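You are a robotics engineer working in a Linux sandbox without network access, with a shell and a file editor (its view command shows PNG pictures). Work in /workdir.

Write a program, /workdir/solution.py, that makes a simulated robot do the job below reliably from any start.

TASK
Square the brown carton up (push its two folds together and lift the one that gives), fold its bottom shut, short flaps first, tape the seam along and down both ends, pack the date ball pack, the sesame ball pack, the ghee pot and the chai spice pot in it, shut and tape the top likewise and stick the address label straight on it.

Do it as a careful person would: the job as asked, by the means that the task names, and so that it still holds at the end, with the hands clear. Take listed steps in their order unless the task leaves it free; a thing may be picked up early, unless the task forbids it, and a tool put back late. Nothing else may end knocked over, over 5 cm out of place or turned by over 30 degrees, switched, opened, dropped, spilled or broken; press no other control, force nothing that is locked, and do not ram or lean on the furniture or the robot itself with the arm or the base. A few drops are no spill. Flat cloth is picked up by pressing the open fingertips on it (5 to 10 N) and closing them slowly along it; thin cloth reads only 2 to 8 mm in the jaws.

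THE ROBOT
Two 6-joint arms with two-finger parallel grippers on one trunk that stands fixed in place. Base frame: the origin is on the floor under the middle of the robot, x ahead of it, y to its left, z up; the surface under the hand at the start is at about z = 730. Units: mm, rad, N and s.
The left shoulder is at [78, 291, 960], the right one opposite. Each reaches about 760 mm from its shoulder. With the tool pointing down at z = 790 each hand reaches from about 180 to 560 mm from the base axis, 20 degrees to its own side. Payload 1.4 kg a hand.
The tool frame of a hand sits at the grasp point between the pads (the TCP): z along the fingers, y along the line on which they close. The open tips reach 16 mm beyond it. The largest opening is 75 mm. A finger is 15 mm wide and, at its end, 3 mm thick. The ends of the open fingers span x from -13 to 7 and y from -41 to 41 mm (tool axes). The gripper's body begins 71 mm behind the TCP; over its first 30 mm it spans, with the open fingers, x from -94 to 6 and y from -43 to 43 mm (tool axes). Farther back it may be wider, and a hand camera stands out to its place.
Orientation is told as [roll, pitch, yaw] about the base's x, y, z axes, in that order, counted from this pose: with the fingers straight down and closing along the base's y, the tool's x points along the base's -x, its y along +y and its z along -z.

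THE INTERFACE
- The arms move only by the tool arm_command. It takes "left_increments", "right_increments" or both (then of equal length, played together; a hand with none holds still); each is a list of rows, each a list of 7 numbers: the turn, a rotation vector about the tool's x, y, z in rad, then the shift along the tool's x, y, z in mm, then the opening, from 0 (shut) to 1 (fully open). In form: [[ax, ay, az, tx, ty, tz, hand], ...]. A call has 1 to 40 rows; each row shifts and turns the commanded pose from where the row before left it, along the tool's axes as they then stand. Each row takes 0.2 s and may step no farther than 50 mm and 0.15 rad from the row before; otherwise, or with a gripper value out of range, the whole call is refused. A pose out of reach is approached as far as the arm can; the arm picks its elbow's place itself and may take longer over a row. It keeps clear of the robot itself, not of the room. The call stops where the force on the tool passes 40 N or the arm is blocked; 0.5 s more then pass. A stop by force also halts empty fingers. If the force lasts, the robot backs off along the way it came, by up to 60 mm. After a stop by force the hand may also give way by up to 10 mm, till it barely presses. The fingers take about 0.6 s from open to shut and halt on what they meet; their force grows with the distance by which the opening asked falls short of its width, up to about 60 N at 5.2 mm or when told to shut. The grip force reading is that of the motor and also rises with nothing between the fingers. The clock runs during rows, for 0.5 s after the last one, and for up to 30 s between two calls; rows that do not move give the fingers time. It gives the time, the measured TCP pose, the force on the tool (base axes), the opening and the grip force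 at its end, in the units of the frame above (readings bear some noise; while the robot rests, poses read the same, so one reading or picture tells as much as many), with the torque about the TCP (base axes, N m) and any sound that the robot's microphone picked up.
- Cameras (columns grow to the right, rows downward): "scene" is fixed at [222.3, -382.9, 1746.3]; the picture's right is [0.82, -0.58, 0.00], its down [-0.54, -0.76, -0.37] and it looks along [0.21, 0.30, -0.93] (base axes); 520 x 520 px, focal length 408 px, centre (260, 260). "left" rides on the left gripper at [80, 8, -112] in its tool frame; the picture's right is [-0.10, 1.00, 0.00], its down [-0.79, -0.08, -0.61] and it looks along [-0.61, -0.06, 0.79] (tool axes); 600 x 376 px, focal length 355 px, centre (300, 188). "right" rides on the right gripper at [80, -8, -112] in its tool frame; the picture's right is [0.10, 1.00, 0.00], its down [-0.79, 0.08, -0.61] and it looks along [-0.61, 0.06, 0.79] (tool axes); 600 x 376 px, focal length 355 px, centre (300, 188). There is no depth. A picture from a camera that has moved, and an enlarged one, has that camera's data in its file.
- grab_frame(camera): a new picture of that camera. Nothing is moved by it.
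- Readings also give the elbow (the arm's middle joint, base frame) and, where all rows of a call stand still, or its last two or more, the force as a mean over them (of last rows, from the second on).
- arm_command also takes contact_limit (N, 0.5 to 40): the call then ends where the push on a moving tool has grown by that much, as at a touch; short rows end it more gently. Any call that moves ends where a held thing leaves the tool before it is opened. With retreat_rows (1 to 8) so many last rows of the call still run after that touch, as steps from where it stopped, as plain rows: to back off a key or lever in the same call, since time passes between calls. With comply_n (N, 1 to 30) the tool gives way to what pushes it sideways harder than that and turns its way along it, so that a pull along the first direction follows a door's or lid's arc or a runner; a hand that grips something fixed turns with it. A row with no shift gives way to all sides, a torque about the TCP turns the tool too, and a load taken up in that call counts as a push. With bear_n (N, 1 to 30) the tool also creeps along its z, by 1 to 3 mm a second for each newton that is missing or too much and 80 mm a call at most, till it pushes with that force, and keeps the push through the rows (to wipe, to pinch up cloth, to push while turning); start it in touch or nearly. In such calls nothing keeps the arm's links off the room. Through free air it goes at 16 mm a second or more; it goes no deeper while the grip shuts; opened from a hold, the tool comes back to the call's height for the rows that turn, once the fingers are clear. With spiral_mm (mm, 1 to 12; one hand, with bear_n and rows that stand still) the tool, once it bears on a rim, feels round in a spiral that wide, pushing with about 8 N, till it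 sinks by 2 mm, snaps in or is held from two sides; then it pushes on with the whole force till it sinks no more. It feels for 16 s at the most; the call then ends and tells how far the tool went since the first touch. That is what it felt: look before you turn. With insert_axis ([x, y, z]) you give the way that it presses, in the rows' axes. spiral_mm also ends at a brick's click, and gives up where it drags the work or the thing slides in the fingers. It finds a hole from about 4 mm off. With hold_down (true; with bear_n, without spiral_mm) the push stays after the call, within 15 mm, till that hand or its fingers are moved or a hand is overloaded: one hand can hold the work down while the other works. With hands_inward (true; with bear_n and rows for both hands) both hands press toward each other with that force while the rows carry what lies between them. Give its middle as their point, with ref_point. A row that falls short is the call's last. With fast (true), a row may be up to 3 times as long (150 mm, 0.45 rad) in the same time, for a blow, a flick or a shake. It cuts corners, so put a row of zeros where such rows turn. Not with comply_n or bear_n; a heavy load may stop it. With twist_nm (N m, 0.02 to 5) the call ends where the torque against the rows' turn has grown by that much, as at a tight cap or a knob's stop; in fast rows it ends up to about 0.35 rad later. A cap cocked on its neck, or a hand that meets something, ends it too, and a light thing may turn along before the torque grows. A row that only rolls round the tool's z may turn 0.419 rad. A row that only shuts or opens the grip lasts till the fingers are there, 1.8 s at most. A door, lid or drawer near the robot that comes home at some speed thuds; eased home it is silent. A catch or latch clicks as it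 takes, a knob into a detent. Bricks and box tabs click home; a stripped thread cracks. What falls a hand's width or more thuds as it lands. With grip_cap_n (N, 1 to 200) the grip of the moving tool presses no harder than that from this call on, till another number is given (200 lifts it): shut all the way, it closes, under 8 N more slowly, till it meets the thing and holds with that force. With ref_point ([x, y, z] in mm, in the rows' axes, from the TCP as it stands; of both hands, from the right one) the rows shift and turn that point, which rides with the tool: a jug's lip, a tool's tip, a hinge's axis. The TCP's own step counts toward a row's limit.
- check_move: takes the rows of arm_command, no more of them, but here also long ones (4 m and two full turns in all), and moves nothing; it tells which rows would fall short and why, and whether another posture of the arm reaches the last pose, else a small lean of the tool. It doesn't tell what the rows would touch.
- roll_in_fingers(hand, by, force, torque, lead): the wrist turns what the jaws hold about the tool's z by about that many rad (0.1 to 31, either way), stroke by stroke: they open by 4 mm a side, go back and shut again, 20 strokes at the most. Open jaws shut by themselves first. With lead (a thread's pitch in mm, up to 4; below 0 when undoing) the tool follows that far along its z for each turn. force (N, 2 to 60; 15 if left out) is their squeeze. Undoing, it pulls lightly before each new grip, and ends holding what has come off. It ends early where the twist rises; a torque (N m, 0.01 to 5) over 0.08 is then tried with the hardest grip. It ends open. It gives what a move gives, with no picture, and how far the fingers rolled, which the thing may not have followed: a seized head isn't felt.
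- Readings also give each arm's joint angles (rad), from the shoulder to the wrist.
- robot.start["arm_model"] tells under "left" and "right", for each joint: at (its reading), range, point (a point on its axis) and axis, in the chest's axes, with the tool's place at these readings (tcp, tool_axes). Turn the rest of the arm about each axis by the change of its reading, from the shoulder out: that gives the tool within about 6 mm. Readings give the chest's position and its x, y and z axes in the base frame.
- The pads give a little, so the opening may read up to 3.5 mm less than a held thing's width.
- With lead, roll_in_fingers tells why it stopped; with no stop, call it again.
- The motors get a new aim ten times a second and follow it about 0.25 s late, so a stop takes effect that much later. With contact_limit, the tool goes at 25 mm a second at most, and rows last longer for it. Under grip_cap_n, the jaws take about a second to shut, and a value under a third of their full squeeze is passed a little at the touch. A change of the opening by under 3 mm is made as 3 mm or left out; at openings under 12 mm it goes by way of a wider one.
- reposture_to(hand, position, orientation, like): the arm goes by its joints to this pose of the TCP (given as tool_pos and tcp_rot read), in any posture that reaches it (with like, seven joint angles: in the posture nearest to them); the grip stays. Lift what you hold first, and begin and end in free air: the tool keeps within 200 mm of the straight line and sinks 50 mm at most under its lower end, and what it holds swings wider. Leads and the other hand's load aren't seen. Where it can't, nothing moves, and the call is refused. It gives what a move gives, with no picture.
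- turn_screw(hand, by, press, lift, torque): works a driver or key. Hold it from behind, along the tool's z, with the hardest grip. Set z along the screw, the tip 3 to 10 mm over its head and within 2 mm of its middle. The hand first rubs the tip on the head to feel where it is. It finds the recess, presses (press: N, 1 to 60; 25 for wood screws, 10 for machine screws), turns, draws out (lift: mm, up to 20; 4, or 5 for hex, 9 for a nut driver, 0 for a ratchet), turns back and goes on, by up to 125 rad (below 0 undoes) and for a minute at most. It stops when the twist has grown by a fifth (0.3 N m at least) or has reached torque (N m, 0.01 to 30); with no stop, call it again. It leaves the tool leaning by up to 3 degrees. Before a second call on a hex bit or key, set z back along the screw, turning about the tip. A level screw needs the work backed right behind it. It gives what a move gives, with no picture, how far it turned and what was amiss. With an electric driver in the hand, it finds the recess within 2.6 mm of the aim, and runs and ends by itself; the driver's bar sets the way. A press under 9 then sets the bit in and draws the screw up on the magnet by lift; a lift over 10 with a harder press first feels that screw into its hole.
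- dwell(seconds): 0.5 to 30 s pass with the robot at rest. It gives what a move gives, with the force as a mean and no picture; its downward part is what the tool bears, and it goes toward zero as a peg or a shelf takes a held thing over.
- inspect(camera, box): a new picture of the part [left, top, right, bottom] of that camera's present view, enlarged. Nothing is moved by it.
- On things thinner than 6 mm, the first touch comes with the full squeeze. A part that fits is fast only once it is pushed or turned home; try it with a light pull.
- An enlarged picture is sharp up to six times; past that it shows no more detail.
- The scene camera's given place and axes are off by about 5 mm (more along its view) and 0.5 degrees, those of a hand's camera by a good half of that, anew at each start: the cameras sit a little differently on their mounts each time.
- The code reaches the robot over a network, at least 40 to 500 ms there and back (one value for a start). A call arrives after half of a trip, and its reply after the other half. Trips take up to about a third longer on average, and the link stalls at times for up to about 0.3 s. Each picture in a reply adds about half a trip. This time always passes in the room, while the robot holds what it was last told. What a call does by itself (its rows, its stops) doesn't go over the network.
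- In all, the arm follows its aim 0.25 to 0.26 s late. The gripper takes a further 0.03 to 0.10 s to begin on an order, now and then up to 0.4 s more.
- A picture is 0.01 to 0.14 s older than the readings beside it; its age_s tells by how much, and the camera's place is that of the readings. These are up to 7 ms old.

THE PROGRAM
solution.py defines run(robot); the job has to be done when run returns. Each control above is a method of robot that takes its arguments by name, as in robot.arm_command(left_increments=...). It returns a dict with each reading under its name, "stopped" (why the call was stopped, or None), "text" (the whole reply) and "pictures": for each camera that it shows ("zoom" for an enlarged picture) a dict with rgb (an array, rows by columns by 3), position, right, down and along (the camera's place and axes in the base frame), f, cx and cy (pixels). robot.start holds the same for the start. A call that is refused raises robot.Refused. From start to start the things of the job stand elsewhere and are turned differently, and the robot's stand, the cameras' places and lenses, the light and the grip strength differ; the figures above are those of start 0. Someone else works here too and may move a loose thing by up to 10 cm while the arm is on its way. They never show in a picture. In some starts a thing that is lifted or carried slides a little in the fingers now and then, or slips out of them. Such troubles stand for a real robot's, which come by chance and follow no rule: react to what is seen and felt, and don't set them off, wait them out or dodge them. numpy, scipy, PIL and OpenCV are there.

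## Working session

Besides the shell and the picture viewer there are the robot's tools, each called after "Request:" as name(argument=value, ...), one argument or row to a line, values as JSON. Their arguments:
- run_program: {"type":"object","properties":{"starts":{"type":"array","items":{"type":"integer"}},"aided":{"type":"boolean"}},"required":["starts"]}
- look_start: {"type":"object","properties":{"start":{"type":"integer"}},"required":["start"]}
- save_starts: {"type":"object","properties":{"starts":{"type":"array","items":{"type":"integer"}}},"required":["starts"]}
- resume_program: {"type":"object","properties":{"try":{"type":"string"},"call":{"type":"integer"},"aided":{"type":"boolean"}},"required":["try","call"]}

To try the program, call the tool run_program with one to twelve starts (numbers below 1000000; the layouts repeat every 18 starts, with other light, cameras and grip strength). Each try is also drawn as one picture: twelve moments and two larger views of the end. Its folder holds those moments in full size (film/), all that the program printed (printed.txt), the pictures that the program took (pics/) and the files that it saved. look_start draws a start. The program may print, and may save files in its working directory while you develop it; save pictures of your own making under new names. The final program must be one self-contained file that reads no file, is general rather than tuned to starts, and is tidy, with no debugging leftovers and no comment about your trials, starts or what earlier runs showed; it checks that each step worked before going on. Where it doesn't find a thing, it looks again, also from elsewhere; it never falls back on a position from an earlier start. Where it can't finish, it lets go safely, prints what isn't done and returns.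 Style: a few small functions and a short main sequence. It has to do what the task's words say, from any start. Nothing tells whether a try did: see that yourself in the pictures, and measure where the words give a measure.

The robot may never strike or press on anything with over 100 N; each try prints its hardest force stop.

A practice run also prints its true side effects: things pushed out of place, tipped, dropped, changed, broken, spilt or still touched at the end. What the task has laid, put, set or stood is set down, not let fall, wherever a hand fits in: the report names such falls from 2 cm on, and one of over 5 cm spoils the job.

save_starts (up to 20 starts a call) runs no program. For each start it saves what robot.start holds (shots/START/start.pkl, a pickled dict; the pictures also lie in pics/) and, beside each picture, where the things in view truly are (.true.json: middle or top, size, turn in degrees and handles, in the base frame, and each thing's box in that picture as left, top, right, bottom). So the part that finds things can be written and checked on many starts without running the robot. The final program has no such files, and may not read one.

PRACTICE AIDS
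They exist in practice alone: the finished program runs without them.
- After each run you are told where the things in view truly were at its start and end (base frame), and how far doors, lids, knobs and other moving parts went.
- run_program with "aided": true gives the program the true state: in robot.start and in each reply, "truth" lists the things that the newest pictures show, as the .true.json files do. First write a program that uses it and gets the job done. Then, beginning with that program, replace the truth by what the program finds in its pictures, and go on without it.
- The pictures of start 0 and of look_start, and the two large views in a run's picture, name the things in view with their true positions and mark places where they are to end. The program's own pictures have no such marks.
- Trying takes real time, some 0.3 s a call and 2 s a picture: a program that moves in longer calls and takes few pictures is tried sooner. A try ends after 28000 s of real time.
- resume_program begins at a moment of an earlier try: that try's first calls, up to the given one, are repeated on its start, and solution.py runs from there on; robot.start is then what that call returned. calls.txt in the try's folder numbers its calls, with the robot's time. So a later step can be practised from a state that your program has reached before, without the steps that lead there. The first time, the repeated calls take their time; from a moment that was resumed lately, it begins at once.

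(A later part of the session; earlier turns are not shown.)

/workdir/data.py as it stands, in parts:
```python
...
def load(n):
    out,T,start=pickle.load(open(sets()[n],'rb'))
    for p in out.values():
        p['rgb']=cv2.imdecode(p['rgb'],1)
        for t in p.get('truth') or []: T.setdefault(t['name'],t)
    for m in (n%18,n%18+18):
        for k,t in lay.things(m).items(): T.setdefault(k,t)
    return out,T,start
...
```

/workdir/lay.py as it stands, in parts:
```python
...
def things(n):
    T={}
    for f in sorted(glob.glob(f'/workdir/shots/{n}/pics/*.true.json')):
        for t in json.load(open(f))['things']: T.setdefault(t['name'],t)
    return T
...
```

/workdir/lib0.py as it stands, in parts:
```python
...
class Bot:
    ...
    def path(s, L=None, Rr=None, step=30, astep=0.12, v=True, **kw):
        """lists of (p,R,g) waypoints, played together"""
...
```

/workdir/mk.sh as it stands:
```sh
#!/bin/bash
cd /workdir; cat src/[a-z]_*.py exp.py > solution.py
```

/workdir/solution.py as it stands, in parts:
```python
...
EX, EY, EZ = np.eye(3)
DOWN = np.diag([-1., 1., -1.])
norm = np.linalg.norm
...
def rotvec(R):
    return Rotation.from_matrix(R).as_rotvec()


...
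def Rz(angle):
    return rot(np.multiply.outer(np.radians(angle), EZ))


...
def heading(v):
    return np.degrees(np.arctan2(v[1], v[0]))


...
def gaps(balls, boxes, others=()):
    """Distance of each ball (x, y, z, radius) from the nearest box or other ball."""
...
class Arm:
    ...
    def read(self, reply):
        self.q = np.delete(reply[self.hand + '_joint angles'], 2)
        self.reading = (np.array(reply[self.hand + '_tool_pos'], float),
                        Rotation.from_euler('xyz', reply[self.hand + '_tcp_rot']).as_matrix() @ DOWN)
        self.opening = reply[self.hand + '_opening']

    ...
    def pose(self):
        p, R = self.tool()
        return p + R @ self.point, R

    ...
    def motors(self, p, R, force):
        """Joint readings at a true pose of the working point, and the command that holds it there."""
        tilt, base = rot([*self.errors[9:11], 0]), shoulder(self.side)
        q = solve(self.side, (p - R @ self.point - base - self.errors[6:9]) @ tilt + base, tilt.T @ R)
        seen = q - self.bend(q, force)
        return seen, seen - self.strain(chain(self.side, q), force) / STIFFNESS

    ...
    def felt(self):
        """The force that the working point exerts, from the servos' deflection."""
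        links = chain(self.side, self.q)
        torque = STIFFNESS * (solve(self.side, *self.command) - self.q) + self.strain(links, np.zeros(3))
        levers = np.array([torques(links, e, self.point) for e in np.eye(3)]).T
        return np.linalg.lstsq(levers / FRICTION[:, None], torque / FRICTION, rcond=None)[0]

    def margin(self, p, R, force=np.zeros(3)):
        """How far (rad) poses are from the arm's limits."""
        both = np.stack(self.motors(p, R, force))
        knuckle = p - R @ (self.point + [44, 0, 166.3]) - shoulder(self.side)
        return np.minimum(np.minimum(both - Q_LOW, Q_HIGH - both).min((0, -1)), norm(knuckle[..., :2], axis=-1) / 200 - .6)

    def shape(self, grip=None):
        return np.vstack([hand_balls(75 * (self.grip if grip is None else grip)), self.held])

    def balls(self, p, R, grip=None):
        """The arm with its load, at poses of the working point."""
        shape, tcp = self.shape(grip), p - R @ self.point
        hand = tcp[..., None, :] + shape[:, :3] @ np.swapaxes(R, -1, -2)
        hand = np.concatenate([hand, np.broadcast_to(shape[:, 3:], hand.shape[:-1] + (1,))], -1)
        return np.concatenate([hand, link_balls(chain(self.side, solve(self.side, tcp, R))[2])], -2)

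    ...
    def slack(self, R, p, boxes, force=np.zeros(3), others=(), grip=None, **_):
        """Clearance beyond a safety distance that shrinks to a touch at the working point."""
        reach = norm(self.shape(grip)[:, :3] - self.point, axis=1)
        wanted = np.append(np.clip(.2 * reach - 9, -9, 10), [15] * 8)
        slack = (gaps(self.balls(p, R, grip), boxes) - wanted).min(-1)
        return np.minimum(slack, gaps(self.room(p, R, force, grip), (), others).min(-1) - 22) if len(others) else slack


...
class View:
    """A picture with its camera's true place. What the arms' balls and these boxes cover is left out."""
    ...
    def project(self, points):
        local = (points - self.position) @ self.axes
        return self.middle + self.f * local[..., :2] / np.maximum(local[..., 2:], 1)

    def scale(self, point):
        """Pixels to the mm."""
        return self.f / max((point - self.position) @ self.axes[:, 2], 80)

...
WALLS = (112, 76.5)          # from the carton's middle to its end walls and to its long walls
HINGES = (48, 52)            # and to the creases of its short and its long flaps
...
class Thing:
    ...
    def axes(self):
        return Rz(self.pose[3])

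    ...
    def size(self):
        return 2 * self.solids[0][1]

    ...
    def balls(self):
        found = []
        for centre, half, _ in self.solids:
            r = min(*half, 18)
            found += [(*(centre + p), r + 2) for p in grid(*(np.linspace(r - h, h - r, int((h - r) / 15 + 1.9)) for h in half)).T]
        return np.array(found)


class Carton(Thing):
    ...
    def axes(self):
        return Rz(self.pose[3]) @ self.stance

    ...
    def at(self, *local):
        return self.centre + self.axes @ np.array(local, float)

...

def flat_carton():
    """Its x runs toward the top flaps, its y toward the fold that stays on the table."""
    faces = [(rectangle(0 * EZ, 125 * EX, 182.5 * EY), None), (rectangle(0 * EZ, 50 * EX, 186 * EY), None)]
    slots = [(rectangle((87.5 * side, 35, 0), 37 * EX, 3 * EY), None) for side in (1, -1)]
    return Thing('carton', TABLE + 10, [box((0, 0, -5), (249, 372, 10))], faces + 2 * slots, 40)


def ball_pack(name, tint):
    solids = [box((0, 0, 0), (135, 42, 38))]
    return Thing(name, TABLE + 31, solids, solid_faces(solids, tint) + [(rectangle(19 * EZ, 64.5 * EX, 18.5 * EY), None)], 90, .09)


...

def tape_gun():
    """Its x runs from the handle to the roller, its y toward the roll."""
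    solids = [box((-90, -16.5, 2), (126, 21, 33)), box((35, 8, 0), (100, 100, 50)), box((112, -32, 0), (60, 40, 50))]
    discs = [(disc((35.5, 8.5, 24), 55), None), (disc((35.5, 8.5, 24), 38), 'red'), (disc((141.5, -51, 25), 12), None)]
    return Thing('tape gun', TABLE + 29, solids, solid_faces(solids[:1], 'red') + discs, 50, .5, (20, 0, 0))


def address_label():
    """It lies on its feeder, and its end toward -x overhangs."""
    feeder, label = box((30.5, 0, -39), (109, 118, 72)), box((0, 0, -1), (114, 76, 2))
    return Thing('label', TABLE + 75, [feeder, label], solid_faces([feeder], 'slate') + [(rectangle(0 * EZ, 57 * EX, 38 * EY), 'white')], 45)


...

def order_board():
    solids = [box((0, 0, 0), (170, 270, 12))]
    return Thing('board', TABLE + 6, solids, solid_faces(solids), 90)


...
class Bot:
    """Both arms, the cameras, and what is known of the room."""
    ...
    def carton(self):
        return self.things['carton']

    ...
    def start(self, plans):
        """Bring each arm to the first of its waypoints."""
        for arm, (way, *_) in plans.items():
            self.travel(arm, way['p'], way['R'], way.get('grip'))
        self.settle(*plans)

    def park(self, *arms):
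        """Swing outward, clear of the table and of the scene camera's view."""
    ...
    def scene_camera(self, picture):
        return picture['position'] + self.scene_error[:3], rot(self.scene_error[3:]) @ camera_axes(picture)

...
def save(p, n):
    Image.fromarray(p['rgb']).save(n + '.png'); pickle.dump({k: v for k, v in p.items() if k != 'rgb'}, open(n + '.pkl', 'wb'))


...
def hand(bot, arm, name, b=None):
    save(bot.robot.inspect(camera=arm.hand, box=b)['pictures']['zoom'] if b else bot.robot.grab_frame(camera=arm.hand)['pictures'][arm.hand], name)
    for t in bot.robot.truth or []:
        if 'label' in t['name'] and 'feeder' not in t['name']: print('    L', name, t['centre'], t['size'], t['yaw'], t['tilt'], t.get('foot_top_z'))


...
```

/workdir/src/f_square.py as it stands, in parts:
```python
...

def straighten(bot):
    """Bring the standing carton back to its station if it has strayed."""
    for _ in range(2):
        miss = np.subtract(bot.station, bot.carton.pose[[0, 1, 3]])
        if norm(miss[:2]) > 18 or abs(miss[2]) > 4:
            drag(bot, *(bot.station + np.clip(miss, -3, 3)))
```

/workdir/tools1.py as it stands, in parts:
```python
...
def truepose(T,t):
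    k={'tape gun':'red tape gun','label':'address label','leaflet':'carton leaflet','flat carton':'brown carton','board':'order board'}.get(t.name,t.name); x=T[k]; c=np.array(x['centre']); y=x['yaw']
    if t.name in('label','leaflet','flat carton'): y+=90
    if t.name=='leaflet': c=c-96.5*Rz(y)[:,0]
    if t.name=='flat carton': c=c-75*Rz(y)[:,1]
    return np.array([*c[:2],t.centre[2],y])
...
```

```bash
cd /workdir; cat src/z_dev.py; cat dry.py; cat /tmp/h.py; cat m.sh; cat lay.py | head -40
```

```text
# ================================================================ development harness
import sys, types, pickle, time
from PIL import Image
np.set_printoptions(precision=1, suppress=True, linewidth=160)
r_ = np.radians
CAL8 = {'left': np.r_[r_([-.91, .42, -.03, 3.83, -1.68, 1.41]), 10.5, -.7, -.9, r_([.73, -.94])],
        'right': np.r_[r_([.38, .56, -.43, 3.77, -1.65, -.51]), 16.3, -9.5, -8.2, r_([.19, -.96])]}


class Proxy:
    def __init__(s, robot):
        s.robot, s.start, s.n, s.Refused, s.truth, s.last = robot, robot.start, 0, robot.Refused, robot.start.get('truth'), robot.start
        s.scene = robot.start.get('pictures', {}).get('scene')

    def __getattr__(s, name):
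        def call(**k):
            r = getattr(s.robot, name)(**k); s.n += 1
            if r.get('pictures'): s.truth = r.get('truth')
            if name == 'arm_command':
                s.last = r
                for l in r['text'].split('\n'):
                    if l and not l.startswith(('clock', 'left_', 'right_', 'chest', 'left joints', 'right joints', 'stops so far')): print('  !!', s.n, l[:200])
            return r
        return call


def register():
    m = types.ModuleType('sol'); m.__dict__.update(globals()); sys.modules['sol'] = m
    for v in list(globals().values()):
        if isinstance(v, type) and v.__module__ == Bot.__module__ and v is not Bot: v.__module__ = 'sol'
    Bot.__module__ = 'sol'


def keep(bot, tag=''):
    d = {k: v for k, v in bot.__dict__.items() if k != 'robot'}
    pickle.dump((d, bot.robot.n, bot.robot.scene), open(f'ck{bot.robot.n}.pkl', 'wb')); print('KEPT', bot.robot.n, tag, 'clock', bot.robot.last.get('clock'))


def restore(robot, f):
    register(); bot = Bot.__new__(Bot); d, n, sc = pickle.load(open('/workdir/runs/' + f, 'rb'))
    bot.__dict__.update(d); bot.robot = Proxy(robot); bot.robot.n, bot.robot.scene = n, sc
    return bot


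def show(bot, *arms, tag=''):
    for a in arms:
        p, R = a.pose(); print(bot.robot.n, tag, a.hand[0], p, 'e', p - a.goal[0], np.degrees(rotvec(R @ a.goal[1].T)), 'F', a.felt(), 'o', a.opening)


def told(R):
    z = R[:, 2]; return f'tilt {np.degrees(np.arccos(-z[2])):.0f} az {heading(z):.0f} yaw {np.degrees(Rotation.from_matrix(R @ DOWN).as_euler("xyz")[2]):.0f}'


def report(arm, ways):
    for w in ways:
        print('   ', arm.hand[0], w['p'], told(w['R']), f"m {arm.margin(w['p'], w['R'], w.get('force', np.zeros(3))):.2f} s {arm.slack(**w):.0f}")


def save(p, n):
    Image.fromarray(p['rgb']).save(n + '.png'); pickle.dump({k: v for k, v in p.items() if k != 'rgb'}, open(n + '.pkl', 'wb'))


def dproject(pc, P):
    d = np.asarray(P, float) - pc['position']; w = d @ pc['along']
    return np.stack([pc['cx'] + pc['f'] * (d @ pc['right']) / w, pc['cy'] + pc['f'] * (d @ pc['down']) / w], -1)


def peek(bot, P=(420, -150, 850), name=None, size=520):
    pc = bot.robot.scene; u, v = dproject(pc, P); k = size / 2 * pc['f'] / ((np.array(P) - pc['position']) @ pc['along'])
    p = bot.robot.inspect(camera='scene', box=[int(max(0, u - k)), int(max(0, v - k)), int(min(520, u + k)), int(min(520, v + k))])['pictures']['zoom']
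    if name: save(p, name)
    o = []
    for t in bot.robot.truth or []:
        n = t['name']
        if n == 'brown carton': o.insert(0, f"C{[int(x) for x in t['centre']]} y{t['yaw']:.0f} t{t['tilt']}")
        elif 'now' in t and 'carton' in n: w = n.split()[2:]; o.append(w[0][0] + w[1][0].upper() + f"{t['now']:.0f}")
    print('  T', bot.robot.n, name or '', ' '.join(sorted(o)))


def true_things(bot, n):
    import json, glob
    T = {}
    for f in sorted(glob.glob(f'/workdir/shots/{n}/pics/*.true.json')):
        for t in json.load(open(f))['things']: T.setdefault(t['name'], t)
    for k, t in T.items():
        if 'carton' not in k and 'centre' in t and 'size' in t: bot.things[k] = [box(t['centre'], t['size'], Rz(t['yaw']))]
    t = T['address label']; G = Rz(t['yaw']); v = G[:, 1] * np.sign(G[0, 1])
    bot.things['feeder'] = [box(np.r_[t['centre'][:2], 767] + 26 * v, (120, 118, 75), G)]
    bot.things['leaflet'] = [box([615 + 76 + 5, -190, 730 + 131], (8, 420, 304), Ry(30))]
    return T


def adopt(robot, f, n):
    register(); bot = Bot(Proxy(robot)); x = pickle.load(open('/workdir/runs/' + f, 'rb')); bot.robot.n = n; bot.robot.scene = x[3]
    for a, d in zip(bot.arms, x):
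        a.errors = CAL8[a.hand]; a.restart(); a.command = d['cmd']; a.grip = d['g']
    true_things(bot, 8); return bot


def true_carton(bot, name=None):
    """Set the carton's pose and flap angles from the truth."""
    c = bot.carton; peek(bot, c.centre, name); T = {t['name'][13:]: t for t in bot.robot.truth or [] if t['name'].startswith('brown carton')}
    if not T: return
    A, B = [], []
    for w, (kind, side) in dict(front=(1, -1), back=(1, 1), left=(0, -1), right=(0, 1)).items():
        for e, end in dict(bottom=-1, top=1).items():
            t = T.get(f'{w} {e} flap')
            if t: A.append(np.eye(3)[kind] * side * WALLS[kind] + end * HINGES[kind] * EZ); B.append(t['pivot']); t['a'] = A[-1]
        t = T.get(f'{w} wall' if w != 'front' else '')
        if t: A.append(np.eye(3)[kind] * side * WALLS[kind]); B.append(t['centre'])
    A, B = np.array(A), np.array(B); best = None
    for m in (1, -1):
        R, res = Rotation.align_vectors(B - B.mean(0), (A - A.mean(0)) * [m, 1, 1])
        if best is None or res < best[0] - 1e-6: best = res, R.as_matrix(), m
    res, R, m = best; centre = B.mean(0) - R @ (A.mean(0) * [m, 1, 1])
    S = np.diag(np.sign(np.diag(R.T @ c.axes))); S[1, 1] = S[0, 0] * S[2, 2]
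    print('   carton moved', centre - c.centre, np.degrees(rotvec(R @ S @ c.axes.T)), f'res {res:.1f}')
    c.centre, c.axes = centre, R @ S
    for t in T.values():
        if 'a' in t:
            v = S @ (t['a'] * [m, 1, 1]); kind = int(v[1] != 0); c.angles[int(np.sign(v[2])), kind, int(np.sign(v[kind]))] = t['now']


def gt(bot, P, name, size=360):
    peek(bot, P, name, size)
    for t in bot.robot.truth or []:
        if 'carton' not in t['name'] and 'tape' in t['name']: print('   ', {k: v for k, v in t.items() if k not in ('box', 'size', 'handles', 'foot_top_z')})


def local(bot, a):
    c = bot.carton; p = (a.pose()[0] - c.centre) @ c.axes - [0, 0, 54]; print(bot.robot.n, a.hand[0], 'loc', p, 'F', a.felt() @ c.axes)


def goods(bot, n):
    T = true_things(bot, n); out = []
    for name, m in (('date ball pack', .09), ('sesame ball pack', .09), ('ghee pot', .07), ('chai spice pot', .04)):
        t = T[name]; g = Thing(name, [((0, 0, 0), tuple(t['size']))], m); g.centre, g.axes = np.array(t['centre']), Rz(t['yaw']); out.append(g)
    return out


def inside(bot):
    c = bot.carton
    for t in bot.robot.truth or []:
        if t['name'].endswith(('pack', 'pot')):
            p = (np.array(t['centre']) - c.centre) @ c.axes
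            if abs(p[0]) < 130 and abs(p[1]) < 90: print('     ', t['name'][:5], p, 'yaw', round((t['yaw'] - heading(c.axes[:, 0]) + 90) % 180 - 90), 'tilt', t['tilt'])


def look_from(bot, arm, P, d, tilt, az, name=None):
    along = Rz(az) @ Ry(-tilt) @ -EZ; R = Rz(az) @ Ry(38 - tilt) @ DOWN
    arm.use([80, 8 * arm.side, -112]); p = np.array(P) - d * along
    print(name, p, told(R), round(float(arm.margin(p, R)), 2), arm.slack(R, p, bot.boxes()))
    bot.travel(arm, p, R, 1); bot.settle(arm, times=1)
    if name: hand(bot, arm, name)


def hand(bot, arm, name, b=None):
    save(bot.robot.inspect(camera=arm.hand, box=b)['pictures']['zoom'] if b else bot.robot.grab_frame(camera=arm.hand)['pictures'][arm.hand], name)
    for t in bot.robot.truth or []:
        if 'label' in t['name'] and 'feeder' not in t['name']: print('    L', name, t['centre'], t['size'], t['yaw'], t['tilt'], t.get('foot_top_z'))


def lab(bot, name):
    c = bot.carton; pc = bot.robot.scene; P = c.at(20, -40, 70); u, v = dproject(pc, P); k = 150 * pc['f'] / ((P - pc['position']) @ pc['along'])
    save(bot.robot.inspect(camera='scene', box=[int(u - k), int(v - k), int(u + k), int(v + k)])['pictures']['zoom'], name)
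    for t in bot.robot.truth or []:
        if t['name'] == 'address label': print('    L', name, (np.array(t['centre']) - c.centre) @ c.axes - [0, 0, 54], 'yaw', round(t['yaw'] + 90 - heading(-c.axes[:, 0])), 'tilt', t['tilt'], t.get('foot_top_z'))
"""Dry run of solution.py against an ideal robot; no physics."""
import sys, pickle, numpy as np, os, time
os.makedirs('/tmp/dry', exist_ok=True); src = open('/workdir/solution.py').read(); os.chdir('/tmp/dry')
G = {'__name__': 'dry'}; exec(compile(src, '/workdir/solution.py', 'exec'), G)
N = int(sys.argv[1]) if len(sys.argv) > 1 else 8
sys.path.insert(0,'/workdir'); os.chdir('/workdir'); import lay; TT = lay.things(N); os.chdir('/tmp/dry')
class Fake:
    Refused = KeyError
    def __init__(s): s.start = pickle.load(open(f'/workdir/shots/{N}/start.pkl', 'rb')); s.bot = None; s.rows = 0
    def reply(s, **k):
        r = dict(s.start); r['text'] = 'clock: 0'; r['stopped'] = None; r['truth'] = list(TT.values())
        s.rows += max([len(v) for n, v in k.items() if 'increments' in n] + [0]) + 3; r['clock'] = round(s.rows * .2)
        for a in s.bot.arms:
            q = a.motors(*a.goal, a.force)[0]; p, R = G['chain'](a.side, q)[:2]
            r[a.hand + '_joint angles'] = np.insert(q, 2, 0); r[a.hand + '_tool_pos'] = p; r[a.hand + '_tcp_rot'] = G['Rotation'].from_matrix(R @ G['DOWN']).as_euler('xyz')
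            r[a.hand + '_opening'] = max(75 * a.grip, 22 if a.mass else 0)
        r['pictures'] = {k: s.start['pictures']['scene'] for k in ('zoom', 'scene', 'left', 'right')}
        return r
    def __getattr__(s, n): return s.reply
f = Fake()
G['Bot'].robot = property(lambda s: s.__dict__['robot'], lambda s, v: (s.__dict__.__setitem__('robot', v), setattr(f, 'bot', s))[0])
G['show'] = G['lab'] = G['hand'] = G['peek'] = G['save'] = lambda *a, **k: None
G['DRY'] = True
t = time.time(); G['run'](f); print('dry time', round(time.time() - t, 1), 'sim', f.rows * .2)
import pickle,numpy as np,os
src=open('/workdir/solution.py').read(); exec(compile(src,'s','exec'))
class F: start=pickle.load(open('/workdir/shots/8/start.pkl','rb')); Refused=KeyError
#!/bin/bash
# m.sh run cols width names...
cd /workdir; d=$(ls -d runs/$1_*); c=$2; w=$3; shift 3; f=""; for n in "$@"; do f="$f $d/$n.png"; done; python3 mont.py $c $w $f
import json,glob,numpy as np,cv2
def things(n):
    T={}
    for f in sorted(glob.glob(f'/workdir/shots/{n}/pics/*.true.json')):
        for t in json.load(open(f))['things']: T.setdefault(t['name'],t)
    return T
if __name__=='__main__':
    tiles=[]
    for n in range(18):
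        T=things(n); im=np.full((240,380,3),255,np.uint8); s=0.3
        P=lambda p:(int(160-p[1]*s),int(275-p[0]*s))
        for x in range(200,900,100): cv2.line(im,P((x,600)),P((x,-800)),(230,230,230),1)
        for y in range(-700,600,100): cv2.line(im,P((100,y)),P((900,y)),(230,230,230) if y else (150,150,150),1)
        def box(c,sz,yaw,col):
            a=np.radians(yaw);u=np.array([np.cos(a),np.sin(a)]);v=np.array([-u[1],u[0]])
            cv2.polylines(im,[np.array([P(np.array(c[:2])+i*u*sz[0]/2+j*v*sz[1]/2) for i,j in((1,1),(1,-1),(-1,-1),(-1,1))])],True,col,1)
        for k,t in T.items():
            if k=='brown carton':
                a=np.radians(t['yaw']);u=np.array([np.cos(a),np.sin(a)]);box(np.array(t['centre'][:2])+75*u,(370,249),t['yaw'],(0,100,180))
            elif 'carton' in k: continue
            elif 'size' in t and 'centre' in t: box(t['centre'],t['size'],t['yaw'],(0,0,255) if 'gun' in k else (0,150,0) if 'pot' in k or 'pack' in k else (0,0,0))
        cv2.putText(im,str(n),(5,20),0,.6,(0,0,0)); cv2.rectangle(im,(0,0),(379,239),(0,0,0)); tiles.append(im)
    cv2.imwrite('v/a.png',np.vstack([np.hstack(tiles[i:i+4]+[np.zeros_like(tiles[0])]*(4-len(tiles[i:i+4]))) for i in range(0,18,4)]))
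```

```bash
cd /workdir; ls runs | tail -20; ls runs/062_start19 2>/dev/null| head -20; ls runs/059*/ | head -40; ls shots/0; python3 -c "
import pickle
L=pickle.load(open('v/lay.pkl','rb'))
import numpy as np
np.set_printoptions(precision=0,suppress=True)
for k in (L if isinstance(L,dict) else range(len(L))):
    print(k, {n[:5]:np.round(v).astype(int).tolist() for n,v in L[k].items()})
"
```

```text
047_start8
048_start8
049_start8
050_start8
051_start8
052_start8
053_start8
054_start8
055_start8
056_start8
057_start8
058_start8
059_start8
061_start19
061_start23
061_start8
062_start19
062_start2
062_start3
062_start8
calls.txt
data.pkl
film
film.png
pics
printed.txt
solution.py
calls.txt
ck787.pkl
ck810.pkl
ck833.pkl
end.pkl
end.png
film
film.png
lay0.pkl
lay0.png
lay1.pkl
lay1.png
lay2.pkl
lay2.png
lay3.pkl
lay3.png
open.pkl
open.png
out0.pkl
out0.png
out1.pkl
out1.png
out2.pkl
out2.png
over.pkl
over.png
pics
printed.txt
rub.pkl
rub.png
rub2.pkl
rub2.png
shut.pkl
shut.png
solution.py
up.pkl
up.png
pics
start.pkl
0 {'date ': [558, 227, 761, -75], 'sesam': [476, 205, 761, -75], 'ghee ': [373, 224, 763, -75], 'chai ': [396, 137, 761, -75], 'tape ': [428, -613, 759, 8], 'label': [694, -15, 805, 18], 'leafl': [634, -348, 730, 5], 'flat ': [406, -188, 740, -1], 'board': [461, 201, 736, -75]}
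1 {'date ': [380, 35, 761, -148], 'sesam': [335, 106, 761, -148], 'ghee ': [322, 211, 763, -148], 'chai ': [246, 163, 761, -148], 'tape ': [326, -613, 759, 10], 'label': [587, -53, 805, -3], 'leafl': [518, -377, 730, 0], 'flat ': [324, -310, 740, -2], 'board': [327, 119, 736, -148]}
2 {'date ': [314, 105, 761, 176], 'sesam': [319, 190, 761, 176], 'ghee ': [370, 282, 763, 176], 'chai ': [280, 288, 761, 176], 'tape ': [390, -555, 759, 0], 'label': [594, -20, 805, 0], 'leafl': [614, -330, 730, 0], 'flat ': [380, -220, 740, 0], 'board': [320, 205, 736, 176]}
3 {'date ': [320, 30, 761, -167], 'sesam': [301, 113, 761, -167], 'ghee ': [324, 216, 763, -167], 'chai ': [236, 196, 761, -167], 'tape ': [366, -558, 759, -18], 'label': [545, -45, 805, -12], 'leafl': [574, -384, 730, 0], 'flat ': [334, -290, 740, -22], 'board': [297, 128, 736, -167]}
4 {'date ': [316, 216, 761, 68], 'sesam': [395, 184, 761, 68], 'ghee ': [466, 106, 763, 68], 'chai ': [500, 190, 761, 68], 'tape ': [466, -481, 759, 12], 'label': [636, -29, 805, 0], 'leafl': [670, -315, 730, -1], 'flat ': [452, -209, 740, 23], 'board': [409, 178, 736, 68]}
5 {'date ': [667, 157, 761, -115], 'sesam': [590, 194, 761, -115], 'ghee ': [523, 275, 763, -115], 'chai ': [485, 193, 761, -115], 'tape ': [479, -567, 759, 0], 'label': [744, -23, 805, 2], 'leafl': [659, -336, 730, 1], 'flat ': [465, -242, 740, -5], 'board': [576, 200, 736, -115]}
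6 {'date ': [455, 229, 761, -12], 'sesam': [437, 146, 761, -12], 'ghee ': [373, 62, 763, -12], 'chai ': [462, 43, 761, -12], 'tape ': [370, -524, 759, 5], 'label': [635, -10, 805, 20], 'leafl': [561, -325, 730, 2], 'flat ': [356, -242, 740, 9], 'board': [434, 131, 736, -12]}
7 {'date ': [320, 127, 761, 161], 'sesam': [347, 208, 761, 161], 'ghee ': [421, 283, 763, 161], 'chai ': [335, 312, 761, 161], 'tape ': [430, -497, 759, -10], 'label': [632, 49, 805, -14], 'leafl': [611, -265, 730, 0], 'flat ': [365, -181, 740, -21], 'board': [352, 222, 736, 161]}
8 {'date ': [422, 142, 761, -153], 'sesam': [383, 217, 761, -153], 'ghee ': [380, 322, 763, -153], 'chai ': [300, 281, 761, -153], 'tape ': [395, -492, 759, 0], 'label': [612, 22, 805, 24], 'leafl': [614, -280, 730, 0], 'flat ': [379, -161, 740, -14], 'board': [376, 231, 736, -153]}
9 {'date ': [329, 112, 761, 102], 'sesam': [412, 130, 761, 102], 'ghee ': [515, 107, 763, 102], 'chai ': [495, 195, 761, 102], 'tape ': [415, -580, 759, -3], 'label': [679, -27, 805, 0], 'leafl': [642, -324, 730, -5], 'flat ': [430, -315, 740, 15], 'board': [427, 134, 736, 102]}
10 {'date ': [609, 225, 761, -105], 'sesam': [527, 247, 761, -105], 'ghee ': [447, 316, 763, -105], 'chai ': [424, 229, 761, -105], 'tape ': [440, -505, 759, 0], 'label': [644, 30, 805, 0], 'leafl': [663, -282, 730, 0], 'flat ': [430, -170, 740, 0], 'board': [513, 251, 736, -105]}
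11 {'date ': [251, 169, 761, 71], 'sesam': [331, 141, 761, 71], 'ghee ': [406, 67, 763, 71], 'chai ': [435, 152, 761, 71], 'tape ': [406, -494, 759, 9], 'label': [587, -12, 805, 21], 'leafl': [605, -335, 730, 0], 'flat ': [386, -209, 740, -16], 'board': [345, 136, 736, 71]}
12 {'date ': [545, 310, 761, -17], 'sesam': [520, 229, 761, -17], 'ghee ': [448, 152, 763, -17], 'chai ': [534, 125, 761, -17], 'tape ': [515, -535, 759, -6], 'label': [716, 37, 805, 12], 'leafl': [709, -266, 730, -2], 'flat ': [494, -207, 740, -7], 'board': [515, 214, 736, -17]}
13 {'date ': [489, 282, 761, -15], 'sesam': [467, 200, 761, -15], 'ghee ': [399, 119, 763, -15], 'chai ': [486, 96, 761, -15], 'tape ': [444, -512, 759, -2], 'label': [648, -33, 805, -7], 'leafl': [663, -345, 730, 3], 'flat ': [475, -227, 740, 26], 'board': [464, 185, 736, -15]}
14 {'date ': [522, 321, 761, -16], 'sesam': [499, 239, 761, -16], 'ghee ': [429, 161, 763, -16], 'chai ': [516, 136, 761, -16], 'tape ': [527, -464, 759, -5], 'label': [694, 30, 805, 11], 'leafl': [727, -288, 730, 3], 'flat ': [521, -166, 740, 13], 'board': [495, 225, 736, -16]}
15 {'date ': [400, 287, 761, 41], 'sesam': [455, 223, 761, 41], 'ghee ': [483, 121, 763, 41], 'chai ': [551, 180, 761, 41], 'tape ': [508, -442, 759, -8], 'label': [718, 19, 805, 15], 'leafl': [715, -277, 730, 0], 'flat ': [485, -190, 740, 1], 'board': [465, 211, 736, 41]}
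16 {'date ': [405, 150, 761, 22], 'sesam': [437, 71, 761, 22], 'ghee ': [432, -34, 763, 22], 'chai ': [515, 1, 761, 22], 'tape ': [432, -669, 759, -1], 'label': [634, -97, 805, -11], 'leafl': [633, -433, 730, 2], 'flat ': [375, -352, 740, -14], 'board': [443, 57, 736, 22]}
17 {'date ': [356, 173, 761, 39], 'sesam': [410, 107, 761, 39], 'ghee ': [434, 5, 763, 39], 'chai ': [504, 62, 761, 39], 'tape ': [443, -630, 759, 16], 'label': [663, -50, 805, -12], 'leafl': [646, -383, 730, 3], 'flat ': [487, -278, 740, 5], 'board': [419, 96, 736, 39]}
```

```bash
cd /workdir; python3 -c "
import json,glob
f=sorted(glob.glob('shots/8/pics/*scene*.true.json'))[0]
for t in json.load(open(f))['things']: print({k:v for k,v in t.items() if k!='box'})
" | cut -c1-330; head -5 runs/062_start8/calls.txt; tail -3 runs/059_start8/calls.txt
```

```text
{'name': 'brown carton', 'centre': [397.0, -88.0, 732.0], 'size': [220.0, 101.0, 4.0], 'yaw': -104.0, 'tilt': 0, 'foot_top_z': [730.0, 733.0]}
{'name': 'date ball pack', 'centre': [422.0, 142.0, 761.0], 'size': [135.0, 42.0, 38.0], 'yaw': -153.0, 'tilt': 0, 'foot_top_z': [742.0, 780.0]}
{'name': 'brown carton inside', 'top': [354.0, -77.0, 808.0], 'size': [208.0, 138.0], 'yaw': -104.0}
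{'name': 'sesame ball pack', 'centre': [383.0, 217.0, 761.0], 'size': [135.0, 42.0, 38.0], 'yaw': -153.0, 'tilt': 0, 'foot_top_z': [742.0, 780.0]}
{'name': 'ghee pot', 'centre': [380.0, 322.0, 763.0], 'size': [50.0, 50.0, 42.0], 'yaw': -153.0, 'tilt': 0, 'foot_top_z': [742.0, 784.0]}
{'name': 'chai spice pot', 'centre': [300.0, 281.0, 761.0], 'size': [50.0, 50.0, 38.0], 'yaw': -153.0, 'tilt': 0, 'foot_top_z': [742.0, 780.0]}
{'name': 'address label', 'centre': [612.0, 22.0, 805.0], 'size': [76.0, 114.0, 0.0], 'yaw': -66.0, 'tilt': 0, 'foot_top_z': [804.0, 806.0]}
{'name': 'order board', 'centre': [376.0, 231.0, 736.0], 'size': [170.0, 270.0, 12.0], 'yaw': -153.0, 'tilt': 0, 'foot_top_z': [730.0, 742.0]}
{'name': 'brown carton front bottom flap', 'centre': [311.0, -66.0, 732.0], 'handles': [[291.0, -24.0, 732.0]], 'moves': 'turns', 'axis': [0.25, 0.97, 0.0], 'pivot': [348.0, -75.0, 732.0], 'now': 0.0, 'shut_open': [90.0, 0.0]}
{'name': 'brown carton left bottom flap', 'centre': [323.0, -33.0, 738.0], 'handles': [[288.0, -49.0, 739.0]], 'moves': 'turns', 'axis': [-0.25, -0.97, 0.03], 'pivot': [360.0, -42.0, 738.0], 'now': 0.0, 'shut_open': [90.0, 0.0]}
{'name': 'brown carton left wall', 'centre': [405.0, -54.0, 738.0], 'moves': 'turns', 'axis': [-0.97, 0.25, 0.0], 'pivot': [387.0, -126.0, 739.0], 'now': 2.0, 'shut_open': [90.0, 0.0]}
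{'name': 'brown carton back bottom flap', 'centre': [273.0, -211.0, 741.0], 'handles': [[236.0, -238.0, 741.0]], 'moves': 'turns', 'axis': [-0.25, -0.97, 0.0], 'pivot': [310.0, -220.0, 741.0], 'now': 0.0, 'shut_open': [90.0, 0.0]}
{'name': 'brown carton back wall', 'centre': [360.0, -233.0, 741.0], 'moves': 'turns', 'axis': [-0.97, 0.25, 0.0], 'pivot': [332.0, -340.0, 739.0], 'now': 178.0, 'shut_open': [90.0, 0.0]}
{'name': 'brown carton left top flap', 'centre': [488.0, -75.0, 738.0], 'handles': [[517.0, -82.0, 738.0]], 'moves': 'turns', 'axis': [0.25, 0.97, -0.03], 'pivot': [451.0, -65.0, 738.0], 'now': 0.0, 'shut_open': [90.0, 0.0]}
{'name': 'brown carton front top flap', 'centre': [483.0, -110.0, 732.0], 'handles': [[512.0, -117.0, 732.0]], 'moves': 'turns', 'axis': [-0.25, -0.97, 0.0], 'pivot': [446.0, -100.0, 732.0], 'now': 0.0, 'shut_open': [90.0, 0.0]}
{'name': 'brown carton back top flap', 'centre': [446.0, -255.0, 741.0], 'handles': [[474.0, -262.0, 741.0]], 'moves': 'turns', 'axis': [0.25, 0.97, 0.0], 'pivot': [409.0, -246.0, 741.0], 'now': 0.0, 'shut_open': [90.0, 0.0]}
1 6.1 s arm_command
2 9.8 s arm_command
3 10.0 s grab_frame
4 10.2 s inspect
5 10.4 s inspect
831 1271.9 s arm_command
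832 1276.4 s arm_command
833 1276.6 s inspect
```

```bash
cd /workdir; cp src/z_dev.py old/z_dev_old.py; cat > src/z_dev.py <<'EOF'


# ================================================================ development harness
import sys, types, pickle, time, traceback, glob, json
from PIL import Image
np.set_printoptions(precision=1, suppress=True, linewidth=200)
DRY, VERBOSE = False, 1
LOG = {'m': 9, 's': 999}


class Proxy:
    def __init__(s, robot):
        s.robot, s.start, s.n, s.Refused, s.truth, s.last = robot, robot.start, 0, robot.Refused, robot.start.get('truth'), robot.start
        s.known = {t['name']: t for t in s.truth or []}

    def __getattr__(s, name):
        def call(**k):
            r = getattr(s.robot, name)(**k); s.n += 1
            if r.get('pictures'):
                s.truth = r.get('truth'); s.known.update({t['name']: t for t in s.truth or []})
            if name == 'arm_command':
                s.last = r
                for l in r['text'].split('\n'):
                    if l and not l.startswith(('clock', 'left_', 'right_', 'chest', 'left joints', 'right joints', 'stops so far')) and l.strip() != 'heard: rip':
                        print('  !!', s.n, l[:150])
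            return r
        return call


def register():
    m = types.ModuleType('sol'); m.__dict__.update(globals()); sys.modules['sol'] = m
    mine = Bot.__module__
    for v in list(globals().values()):
        if isinstance(v, type) and v.__module__ == mine: v.__module__ = 'sol'


def keep(bot, k):
    d = {k: v for k, v in bot.__dict__.items() if k != 'robot'}
    pickle.dump((d, bot.robot.n, k), open(f'ck{k}.pkl', 'wb'))


def restore(robot, f):
    bot = Bot.__new__(Bot); d, n, k = pickle.load(open('/workdir/runs/' + f, 'rb'))
    bot.__dict__.update(d); bot.robot = Proxy(robot); bot.robot.n = n
    return bot, k


def told(R):
    z = R[:, 2]; return f'tilt {np.degrees(np.arccos(-z[2])):.0f} az {heading(z):.0f} yaw {np.degrees(Rotation.from_matrix(R @ DOWN).as_euler("xyz")[2]):.0f}'


def show(bot, *arms, tag=''):
    for a in arms:
        p, R = a.pose(); print('   ', bot.robot.n, tag, a.hand[0], p, 'e', p - a.goal[0], np.degrees(rotvec(R @ a.goal[1].T)), 'F', a.felt(), 'o', a.opening)


def report(arm, ways):
    for w in ways:
        print('   ', arm.hand[0], w['p'], told(w['R']), f"m {arm.margin(w['p'], w['R'], w.get('force', np.zeros(3))):.2f} s {arm.slack(**w):.0f}")


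def peek(bot, name=None, P=None, size=520):
    if DRY: return
    P = np.array(P if P is not None else bot.carton.centre + 30 * EZ if 'carton' in bot.things else (450, -150, 800), float)
    v = View(bot.scene, *bot.scene_camera(bot.scene)); (x, y), k = v.project(P), size / 2 * v.scale(P)
    p = bot.robot.inspect(camera='scene', box=[int(max(0, x - k)), int(max(0, y - k)), int(min(520, x + k)), int(min(520, y + k))])['pictures']['zoom']
    if name: Image.fromarray(p['rgb']).save(name + '.png')
    state(bot, name or '')


def handpic(bot, arm, name):
    if not DRY: Image.fromarray(bot.robot.grab_frame(camera=arm.hand)['pictures'][arm.hand]['rgb']).save(name + '.png')


def true_carton(bot):
    c = bot.carton; T = {t['name'][13:]: t for t in bot.robot.truth or [] if t['name'].startswith('brown carton')}
    A, B, F = [], [], []
    for w, (kind, side) in dict(front=(1, -1), back=(1, 1), left=(0, -1), right=(0, 1)).items():
        for e, end in dict(bottom=-1, top=1).items():
            t = T.get(f'{w} {e} flap')
            if t: A.append(np.eye(3)[kind] * side * WALLS[kind] + end * HINGES[kind] * EZ); B.append(t['pivot']); F.append((A[-1], t['now']))
        t = T.get(f'{w} wall' if w != 'front' else '')
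        if t: A.append(np.eye(3)[kind] * side * WALLS[kind]); B.append(t['centre'])
    if len(A) < 4: return
    A, B = np.array(A), np.array(B); best = None
    for m in (1, -1):
        R, res = Rotation.align_vectors(B - B.mean(0), (A - A.mean(0)) * [m, 1, 1])
        if best is None or res < best[0] - 1e-6: best = res, R.as_matrix(), m
    res, R, m = best; centre = B.mean(0) - R @ (A.mean(0) * [m, 1, 1])
    S = np.diag(np.sign(np.diag(R.T @ c.axes))); S[1, 1] = S[0, 0] * S[2, 2]; angles = {}
    for a, now in F:
        v = S @ (a * [m, 1, 1]); kind = int(v[1] != 0); angles[int(np.sign(v[2])), kind, int(np.sign(v[kind]))] = now
    return centre, R @ S, angles, T.get('left wall', T.get('right wall', {})).get('now')


def state(bot, tag=''):
    if DRY or not bot.robot.truth or 'carton' not in bot.things: return
    if not isinstance(bot.carton, Carton):
        print('  T', bot.robot.n, tag, [(t['name'][13:17], t.get('now', (t.get('centre'), t.get('yaw')))) for t in bot.robot.truth if t['name'] in ('brown carton', 'brown carton left wall')]); return
    x = true_carton(bot)
    if not x: return
    centre, R, A, wall = x; c = bot.carton
    f = lambda e: ' '.join(f'{A[e, k, s]:.0f}' if (e, k, s) in A else '?' for k in (0, 1) for s in (1, -1))
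    o = f'  T {bot.robot.n} {tag} c{np.round(centre).astype(int)} d{np.round((centre - c.centre) @ Rz(c.pose[3])).astype(int)} r{np.round(np.degrees(rotvec(R @ c.axes.T))).astype(int)} w{wall} up[{f(1)}] dn[{f(-1)}]'
    for t in bot.robot.truth:
        if t['name'].endswith(('pack', 'pot', 'address label')) and 'centre' in t:
            p = (np.array(t['centre']) - centre) @ R
            if abs(p[0]) < 130 and abs(p[1]) < 90:
                o += f"\n       {t['name'][:5]} {np.round(p).astype(int)} y{round((t['yaw'] - heading(R[:, 0]) + 45) % 90 - 45)} t{t['tilt']}"
    print(o)


def wrap(name, owner=None):
    def deco(f):
        old = getattr(owner, name) if owner else globals()[name]
        new = functools.wraps(old)(lambda *a, **k: f(old, *a, **k))
        setattr(owner, name, new) if owner else globals().__setitem__(name, new)
    return deco


@wrap('glance')
def _(old, bot, thing, arms=(), reach=110, turn=None):
    if DRY: return [None]
    before = thing.pose; r = old(bot, thing, arms, reach, turn)
    o = f'  see {bot.robot.n} {thing.name[:6]} sure {LOG["sure"]:.1f} {np.round(LOG["pose"]).astype(int)} moved {np.round(LOG["pose"] - before).astype(int)}'
    t = [t for t in bot.robot.known.values() if t['name'] in (thing.name, 'address ' + thing.name, 'order ' + thing.name) and 'centre' in t]
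    if t and thing.name != 'leaflet': o += f" true-seen {np.round(t[0]['centre'] - LOG['pose'][:3]).astype(int)} {(t[0]['yaw'] - LOG['pose'][3] + 45) % 90 - 45:.0f}"
    if VERBOSE > 0 or not r: print(o + ('' if r else ' NOT FOUND'))
    if thing.name == 'carton' and VERBOSE > 0: state(bot)
    return r


@wrap('fit')
def _(old, views, thing, reach, turn):
    LOG['pose'], LOG['sure'] = r = old(views, thing, reach, turn)
    if not DRY:
        LOG['k'] = LOG.get('k', 0) + 1; tiles = []
        for v in views:
            im = np.ascontiguousarray(v.picture['rgb']).copy(); im[v.free == 0] //= 2
            for corners, _ in thing.faces:
                P = corners @ Rz(r[0][3]).T + r[0][:3]
                if ((P - v.position) @ v.axes[:, 2]).min() > 20: cv2.polylines(im, [np.int32(v.project(P) * 16)], True, (0, 255, 0), 1, cv2.LINE_AA, 4)
            tiles.append(cv2.resize(im, (int(im.shape[1] * 400 / im.shape[0]), 400), interpolation=cv2.INTER_AREA))
        Image.fromarray(np.hstack(tiles)).save(f"fit{LOG['n']().robot.n}.jpg", quality=88)
    return r


@wrap('adjust')
def _(old, bot, prints, matches):
    r = old(bot, prints, matches); print('  cal', [len(m) for m in matches.values()], f'rms {r:.2f}')
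    for a in bot.arms: print('     ', np.degrees(a.errors[:6]), a.errors[6:9], np.degrees(a.errors[9:11]))
    return r


@wrap('move', Bot)
def _(old, bot, plans, *a, **k):
    for arm, ways in plans.items():
        for w in ways:
            if 'R' in w and 'p' in w:
                m = float(arm.margin(w['p'], w['R'], w.get('force', arm.force) * np.ones(3)))
                if m < LOG['m']: LOG['m'], LOG['mw'] = m, arm.hand[0] + str(np.round(w['p']).astype(int))
                if 'boxes' in w:
                    s = float(arm.slack(**dict(w, force=w.get('force', arm.force) * np.ones(3))))
                    if s < LOG['s']: LOG['s'], LOG['sw'] = s, arm.hand[0] + str(np.round(w['p']).astype(int))
    r = old(bot, plans, *a, **k)
    if VERBOSE > 1: show(bot, *plans)
    return r


@wrap('route')
def _(old, arm, p, R, boxes, others):
    ways = old(arm, p, R, boxes, others); at, turn = (np.array([w[k] for w in ways]) for k in 'pR'); balls = arm.balls(at, turn)
    g = np.minimum(gaps(balls, boxes).min(-1), gaps(balls, (), others).min(-1) + 25)[:-1]
    if len(g) and g.min() < LOG.get('g', 999): LOG['g'], LOG['gw'] = g.min(), arm.hand[0] + str(np.round(at[g.argmin()]).astype(int))
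    return ways


def steps(robot, first=0, last=99, ck=None, pics=True, before=None):
    register()
    bot, first = restore(robot, ck) if ck else (Bot(Proxy(robot)), first)
    LOG['n'] = lambda: bot
    if before: before(bot)
    for k, (name, step) in list(enumerate(STEPS))[first:last + 1]:
        keep(bot, k); LOG.update(m=9, s=999, g=999, mw='', sw='', gw=''); t, n = time.process_time(), bot.robot.n
        try:
            step(bot); ok = True
        except Failed as e:
            print('  FAILED', e, [f'{f.name}:{f.lineno}' for f in traceback.extract_tb(e.__traceback__) if f.name not in ('<lambda>', '_')][1:]); ok = False
            show(bot, *bot.arms)
        except Exception:
            print(traceback.format_exc()[-900:]); ok = False
        flag = '<<<' if LOG['m'] < .03 or LOG['s'] < -6 or LOG['g'] < 3 else ''
        if VERBOSE >= 0 or flag or not ok:
            print(f"#{k} {name} @{n} t{bot.robot.last.get('clock', 0):.0f} cpu {time.process_time() - t:.0f} m {LOG['m']:.2f}{LOG['mw'] * (LOG['m'] < .06)} s {LOG['s']:.0f}{LOG['sw'] * (LOG['s'] < 0)} g {LOG['g']:.0f}{LOG['gw'] * (LOG['g'] < 10)} {flag}",
                  *([f'rips {bot.heard.count("rip")} snaps {bot.heard.count("snap")}'] if 'tape' in name else []))
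        if (pics and name not in ('look', 'choose', 'straighten')) or not ok: peek(bot, f's{k}')
        if not ok: break
    else:
        keep(bot, k + 1); print('END', k + 1, '@', bot.robot.n)
    return bot
EOF
cat > exp.py <<'EOF'


def run(robot):
    steps(robot, 0, 6)
EOF
cat > dry.py <<'EOF'
"""Dry run of the steps against an ideal robot; no physics.  dry.py first-last layouts..."""
import sys, pickle, numpy as np, os, time
os.chdir('/workdir'); os.system('./mk.sh'); src = open('/workdir/solution.py').read(); LAY = pickle.load(open('v/lay.pkl', 'rb'))
first, last = map(int, sys.argv[1].split('-'))
for N in map(int, sys.argv[2:]):
    os.makedirs(f'/tmp/dry/{N}', exist_ok=True); os.chdir(f'/tmp/dry/{N}')
    G = {'__name__': 'dry'}; exec(compile(src, '/workdir/solution.py', 'exec'), G); G['DRY'] = True; G['VERBOSE'] = int(os.environ.get('V', 0))
    class Fake:
        Refused = KeyError
        def __init__(s): s.start = pickle.load(open(f'/workdir/shots/{N}/start.pkl', 'rb')); s.rows = 0
        def reply(s, **k):
            bot = G['LOG']['n'](); r = dict(s.start); r['text'] = 'clock: 0'; r['stopped'] = None; r['truth'] = None
            s.rows += max([len(v) for n, v in k.items() if 'increments' in n] + [0]) + 4; r['clock'] = round(s.rows * .2)
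            for a in bot.arms:
                q = a.motors(*a.goal, a.force)[0]; p, R = G['chain'](a.side, q)[:2]
                r[a.hand + '_joint angles'] = np.insert(q, 2, 0); r[a.hand + '_tool_pos'] = p; r[a.hand + '_tcp_rot'] = G['Rotation'].from_matrix(R @ G['DOWN']).as_euler('xyz')
                w = 0
                for t in bot.things.values():
                    if np.linalg.norm(t.centre - a.goal[0]) < 70 and t.name.endswith(('pack', 'pot', 'gun')): w = 22 if 'gun' in t.name else t.size[1] - 1
                r[a.hand + '_opening'] = max(75 * a.grip, w, getattr(s, a.hand + 'w') if a.mass else 0); s.__dict__[a.hand + 'w'] = r[a.hand + '_opening']
            r['pictures'] = {k: s.start['pictures']['scene'] for k in ('zoom', 'scene', 'left', 'right')}
            return r
        def __getattr__(s, n): return s.reply
    def survey(bot):
        L, g = LAY[N], G
        for t, n in ((g['leaflet'](), 'leaflet'), (g['address_label'](), 'label'), (g['ball_pack'](g['GOODS'][0], 'purple'), 0), (g['ball_pack'](g['GOODS'][1], 'orange'), 0),
                     (g['flat_carton'](), 'flat carton'), (g['tape_gun'](), 0), (g['order_board'](), 0), (g['pot'](g['GOODS'][2], 'cream', 42, .07), 0), (g['pot'](g['GOODS'][3], 'green', 38, .04), 0)):
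            t.pose = np.array(L[n or t.name], float); bot.things[t.name] = t
        bot.gun_home = bot.things['tape gun'].pose; bot.park()
    G['STEPS'][0] = 'survey', survey
    if os.path.exists('/workdir/dry_hooks.py'): exec(open('/workdir/dry_hooks.py').read(), G)
    print('=== layout', N); t = time.time()
    bot = G['steps'](Fake(), 0, last, ck=f'../../tmp/dry/{N}/ck{first}.pkl' if first else None)
    print('station', getattr(bot, 'station', None), 'real', round(time.time() - t))
EOF
export OMP_NUM_THREADS=1; python3 dry.py 0-40 8
```

```text
=== layout 8Traceback (most recent call last):
  File "/workdir/dry.py", line 33, in <module>
    bot = G['steps'](Fake(), 0, last, ck=f'../../tmp/dry/{N}/ck{first}.pkl' if first else None)
  File "/workdir/solution.py", line 1803, in steps
    print(f"#{k} {name} @{n} t{bot.robot.last.get('clock', 0):.0f} cpu {time.process_time() - t:.0f} m {LOG['m']:.2f}{LOG['mw'] * (LOG['m'] < .06)} s {LOG['s']:.0f}{LOG['sw'] * (LOG['s'] < 0)} g {LOG['g']:.0f}{LOG['gw'] * (LOG['g'] < 10)} {flag}",
                                                                                                                                                                                                                  ~~~~~~~~~~^~~~~~~~~~~~~~~~~
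TypeError: can't multiply sequence by non-int of type 'numpy.bool'
```

```bash
cd /workdir; sed -i "s/\* (LOG\['m'\] < .06)/* int(LOG['m'] < .06)/; s/\* (LOG\['s'\] < 0)/* int(LOG['s'] < 0)/; s/\* (LOG\['g'\] < 10)/* int(LOG['g'] < 10)/" src/z_dev.py; export OMP_NUM_THREADS=1; python3 dry.py 0-40 8
```

```text
=== layout 8
#0 survey @0 t10 cpu 0 m 0.19 s 999 g 64 
#1 square the carton @2 t85 cpu 1 m 0.19 s 20 g 70 
#2 choose @34 t85 cpu 1 m 9.00 s 999 g 999 
#3 lay ready @34 t118 cpu 6 m 0.19 s 11 g 21 
#4 crease left @48 t160 cpu 3 m 0.16 s -5l[315 -25 794] g 24 
#5 crease right @67 t206 cpu 4 m 0.26 s 2 g 8r[ 413 -114  939] 
#6 stand up @87 t249 cpu 9 m 0.19 s 12 g 26 
#7 turn gun @106 t275 cpu 0 m 0.28 s 999 g 34 
#8 fold the short flaps @120 t313 cpu 9 m 0.20 s 2 g 35 
#9 look @141 t327 cpu 0 m 0.13 s 999 g 28 
#10 fold the near flap @143 t367 cpu 0 m 0.20 s -1r[385 -25 914] g 22 
#11 fold the far flap @162 t395 cpu 2 m 0.12 s 6 g 17 
#12 look @180 t414 cpu 0 m 0.19 s 999 g 39 
#13 straighten @183 t414 cpu 0 m 9.00 s 999 g 999 
#14 tape @183 t572 cpu 8 m 0.03l[452  78 922] s -7l[449  26 911] g 19 <<< rips 0 snaps 0
#15 look @249 t572 cpu 0 m 9.00 s 999 g 999 
#16 turn over @249 t620 cpu 10 m 0.15 s 3 g 18 
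#17 straighten @270 t620 cpu 0 m 9.00 s 999 g 999 
#18 date ball pack @270 t655 cpu 1 m 0.25 s -3l[ 457 -128  770] g 24 
#19 sesame ball pack @289 t688 cpu 1 m 0.32 s -3l[504 -89 770] g 24 
#20 pull @308 t708 cpu 0 m 0.25 s -5l[ 484 -112  758] g 35 
#21 ghee pot @321 t743 cpu 1 m 0.16 s 6 g 29 
#22 chai spice pot @340 t779 cpu 1 m 0.22 s 7 g 21 
#23 fold the short flaps @359 t832 cpu 9 m 0.20 s 1 g 22 
#24 look @382 t850 cpu 0 m 0.19 s 999 g 36 
#25 fold the near flap @385 t890 cpu 0 m 0.13 s -1r[385 -25 840] g 21 
#26 fold the far flap @404 t918 cpu 2 m 0.13 s 6 g 18 
#27 look @422 t938 cpu 0 m 0.17 s 999 g 40 
#28 straighten @425 t938 cpu 0 m 9.00 s 999 g 999 
#29 tape @425 t1094 cpu 9 m 0.19 s 2 g -1l[463  88 869] <<< rips 0 snaps 0
#30 look @491 t1094 cpu 0 m 9.00 s 999 g 999 
#31 gun back @491 t1121 cpu 0 m 0.21 s 999 g 51 
#32 look @505 t1127 cpu 0 m 0.19 s 999 g 34 
#33 label @506 t1253 cpu 6 m 0.18 s -28l[572   4 805] g 17 <<<
END 34 @ 557
station [440. -60. 130.] real 84
```

```bash
cd /workdir; export OMP_NUM_THREADS=1; cat > exp.py <<'EOF'


def run(robot):
    steps(robot, 0, 7)
EOF
./mk.sh; cp solution.py /tmp/sol_dry.py; sed -i "s#os.system('./mk.sh'); src = open('/workdir/solution.py').read()#import glob; src = ''.join(open(f).read() for f in sorted(glob.glob('src/[a-z]_*.py')))#" dry.py; (V=-1 python3 dry.py 0-40 0 1 2 3 4 5 6 7 9 10 11 12 13 14 15 16 17 > /tmp/dry_all.txt 2>&1 &)
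```

```text
(no output)
```

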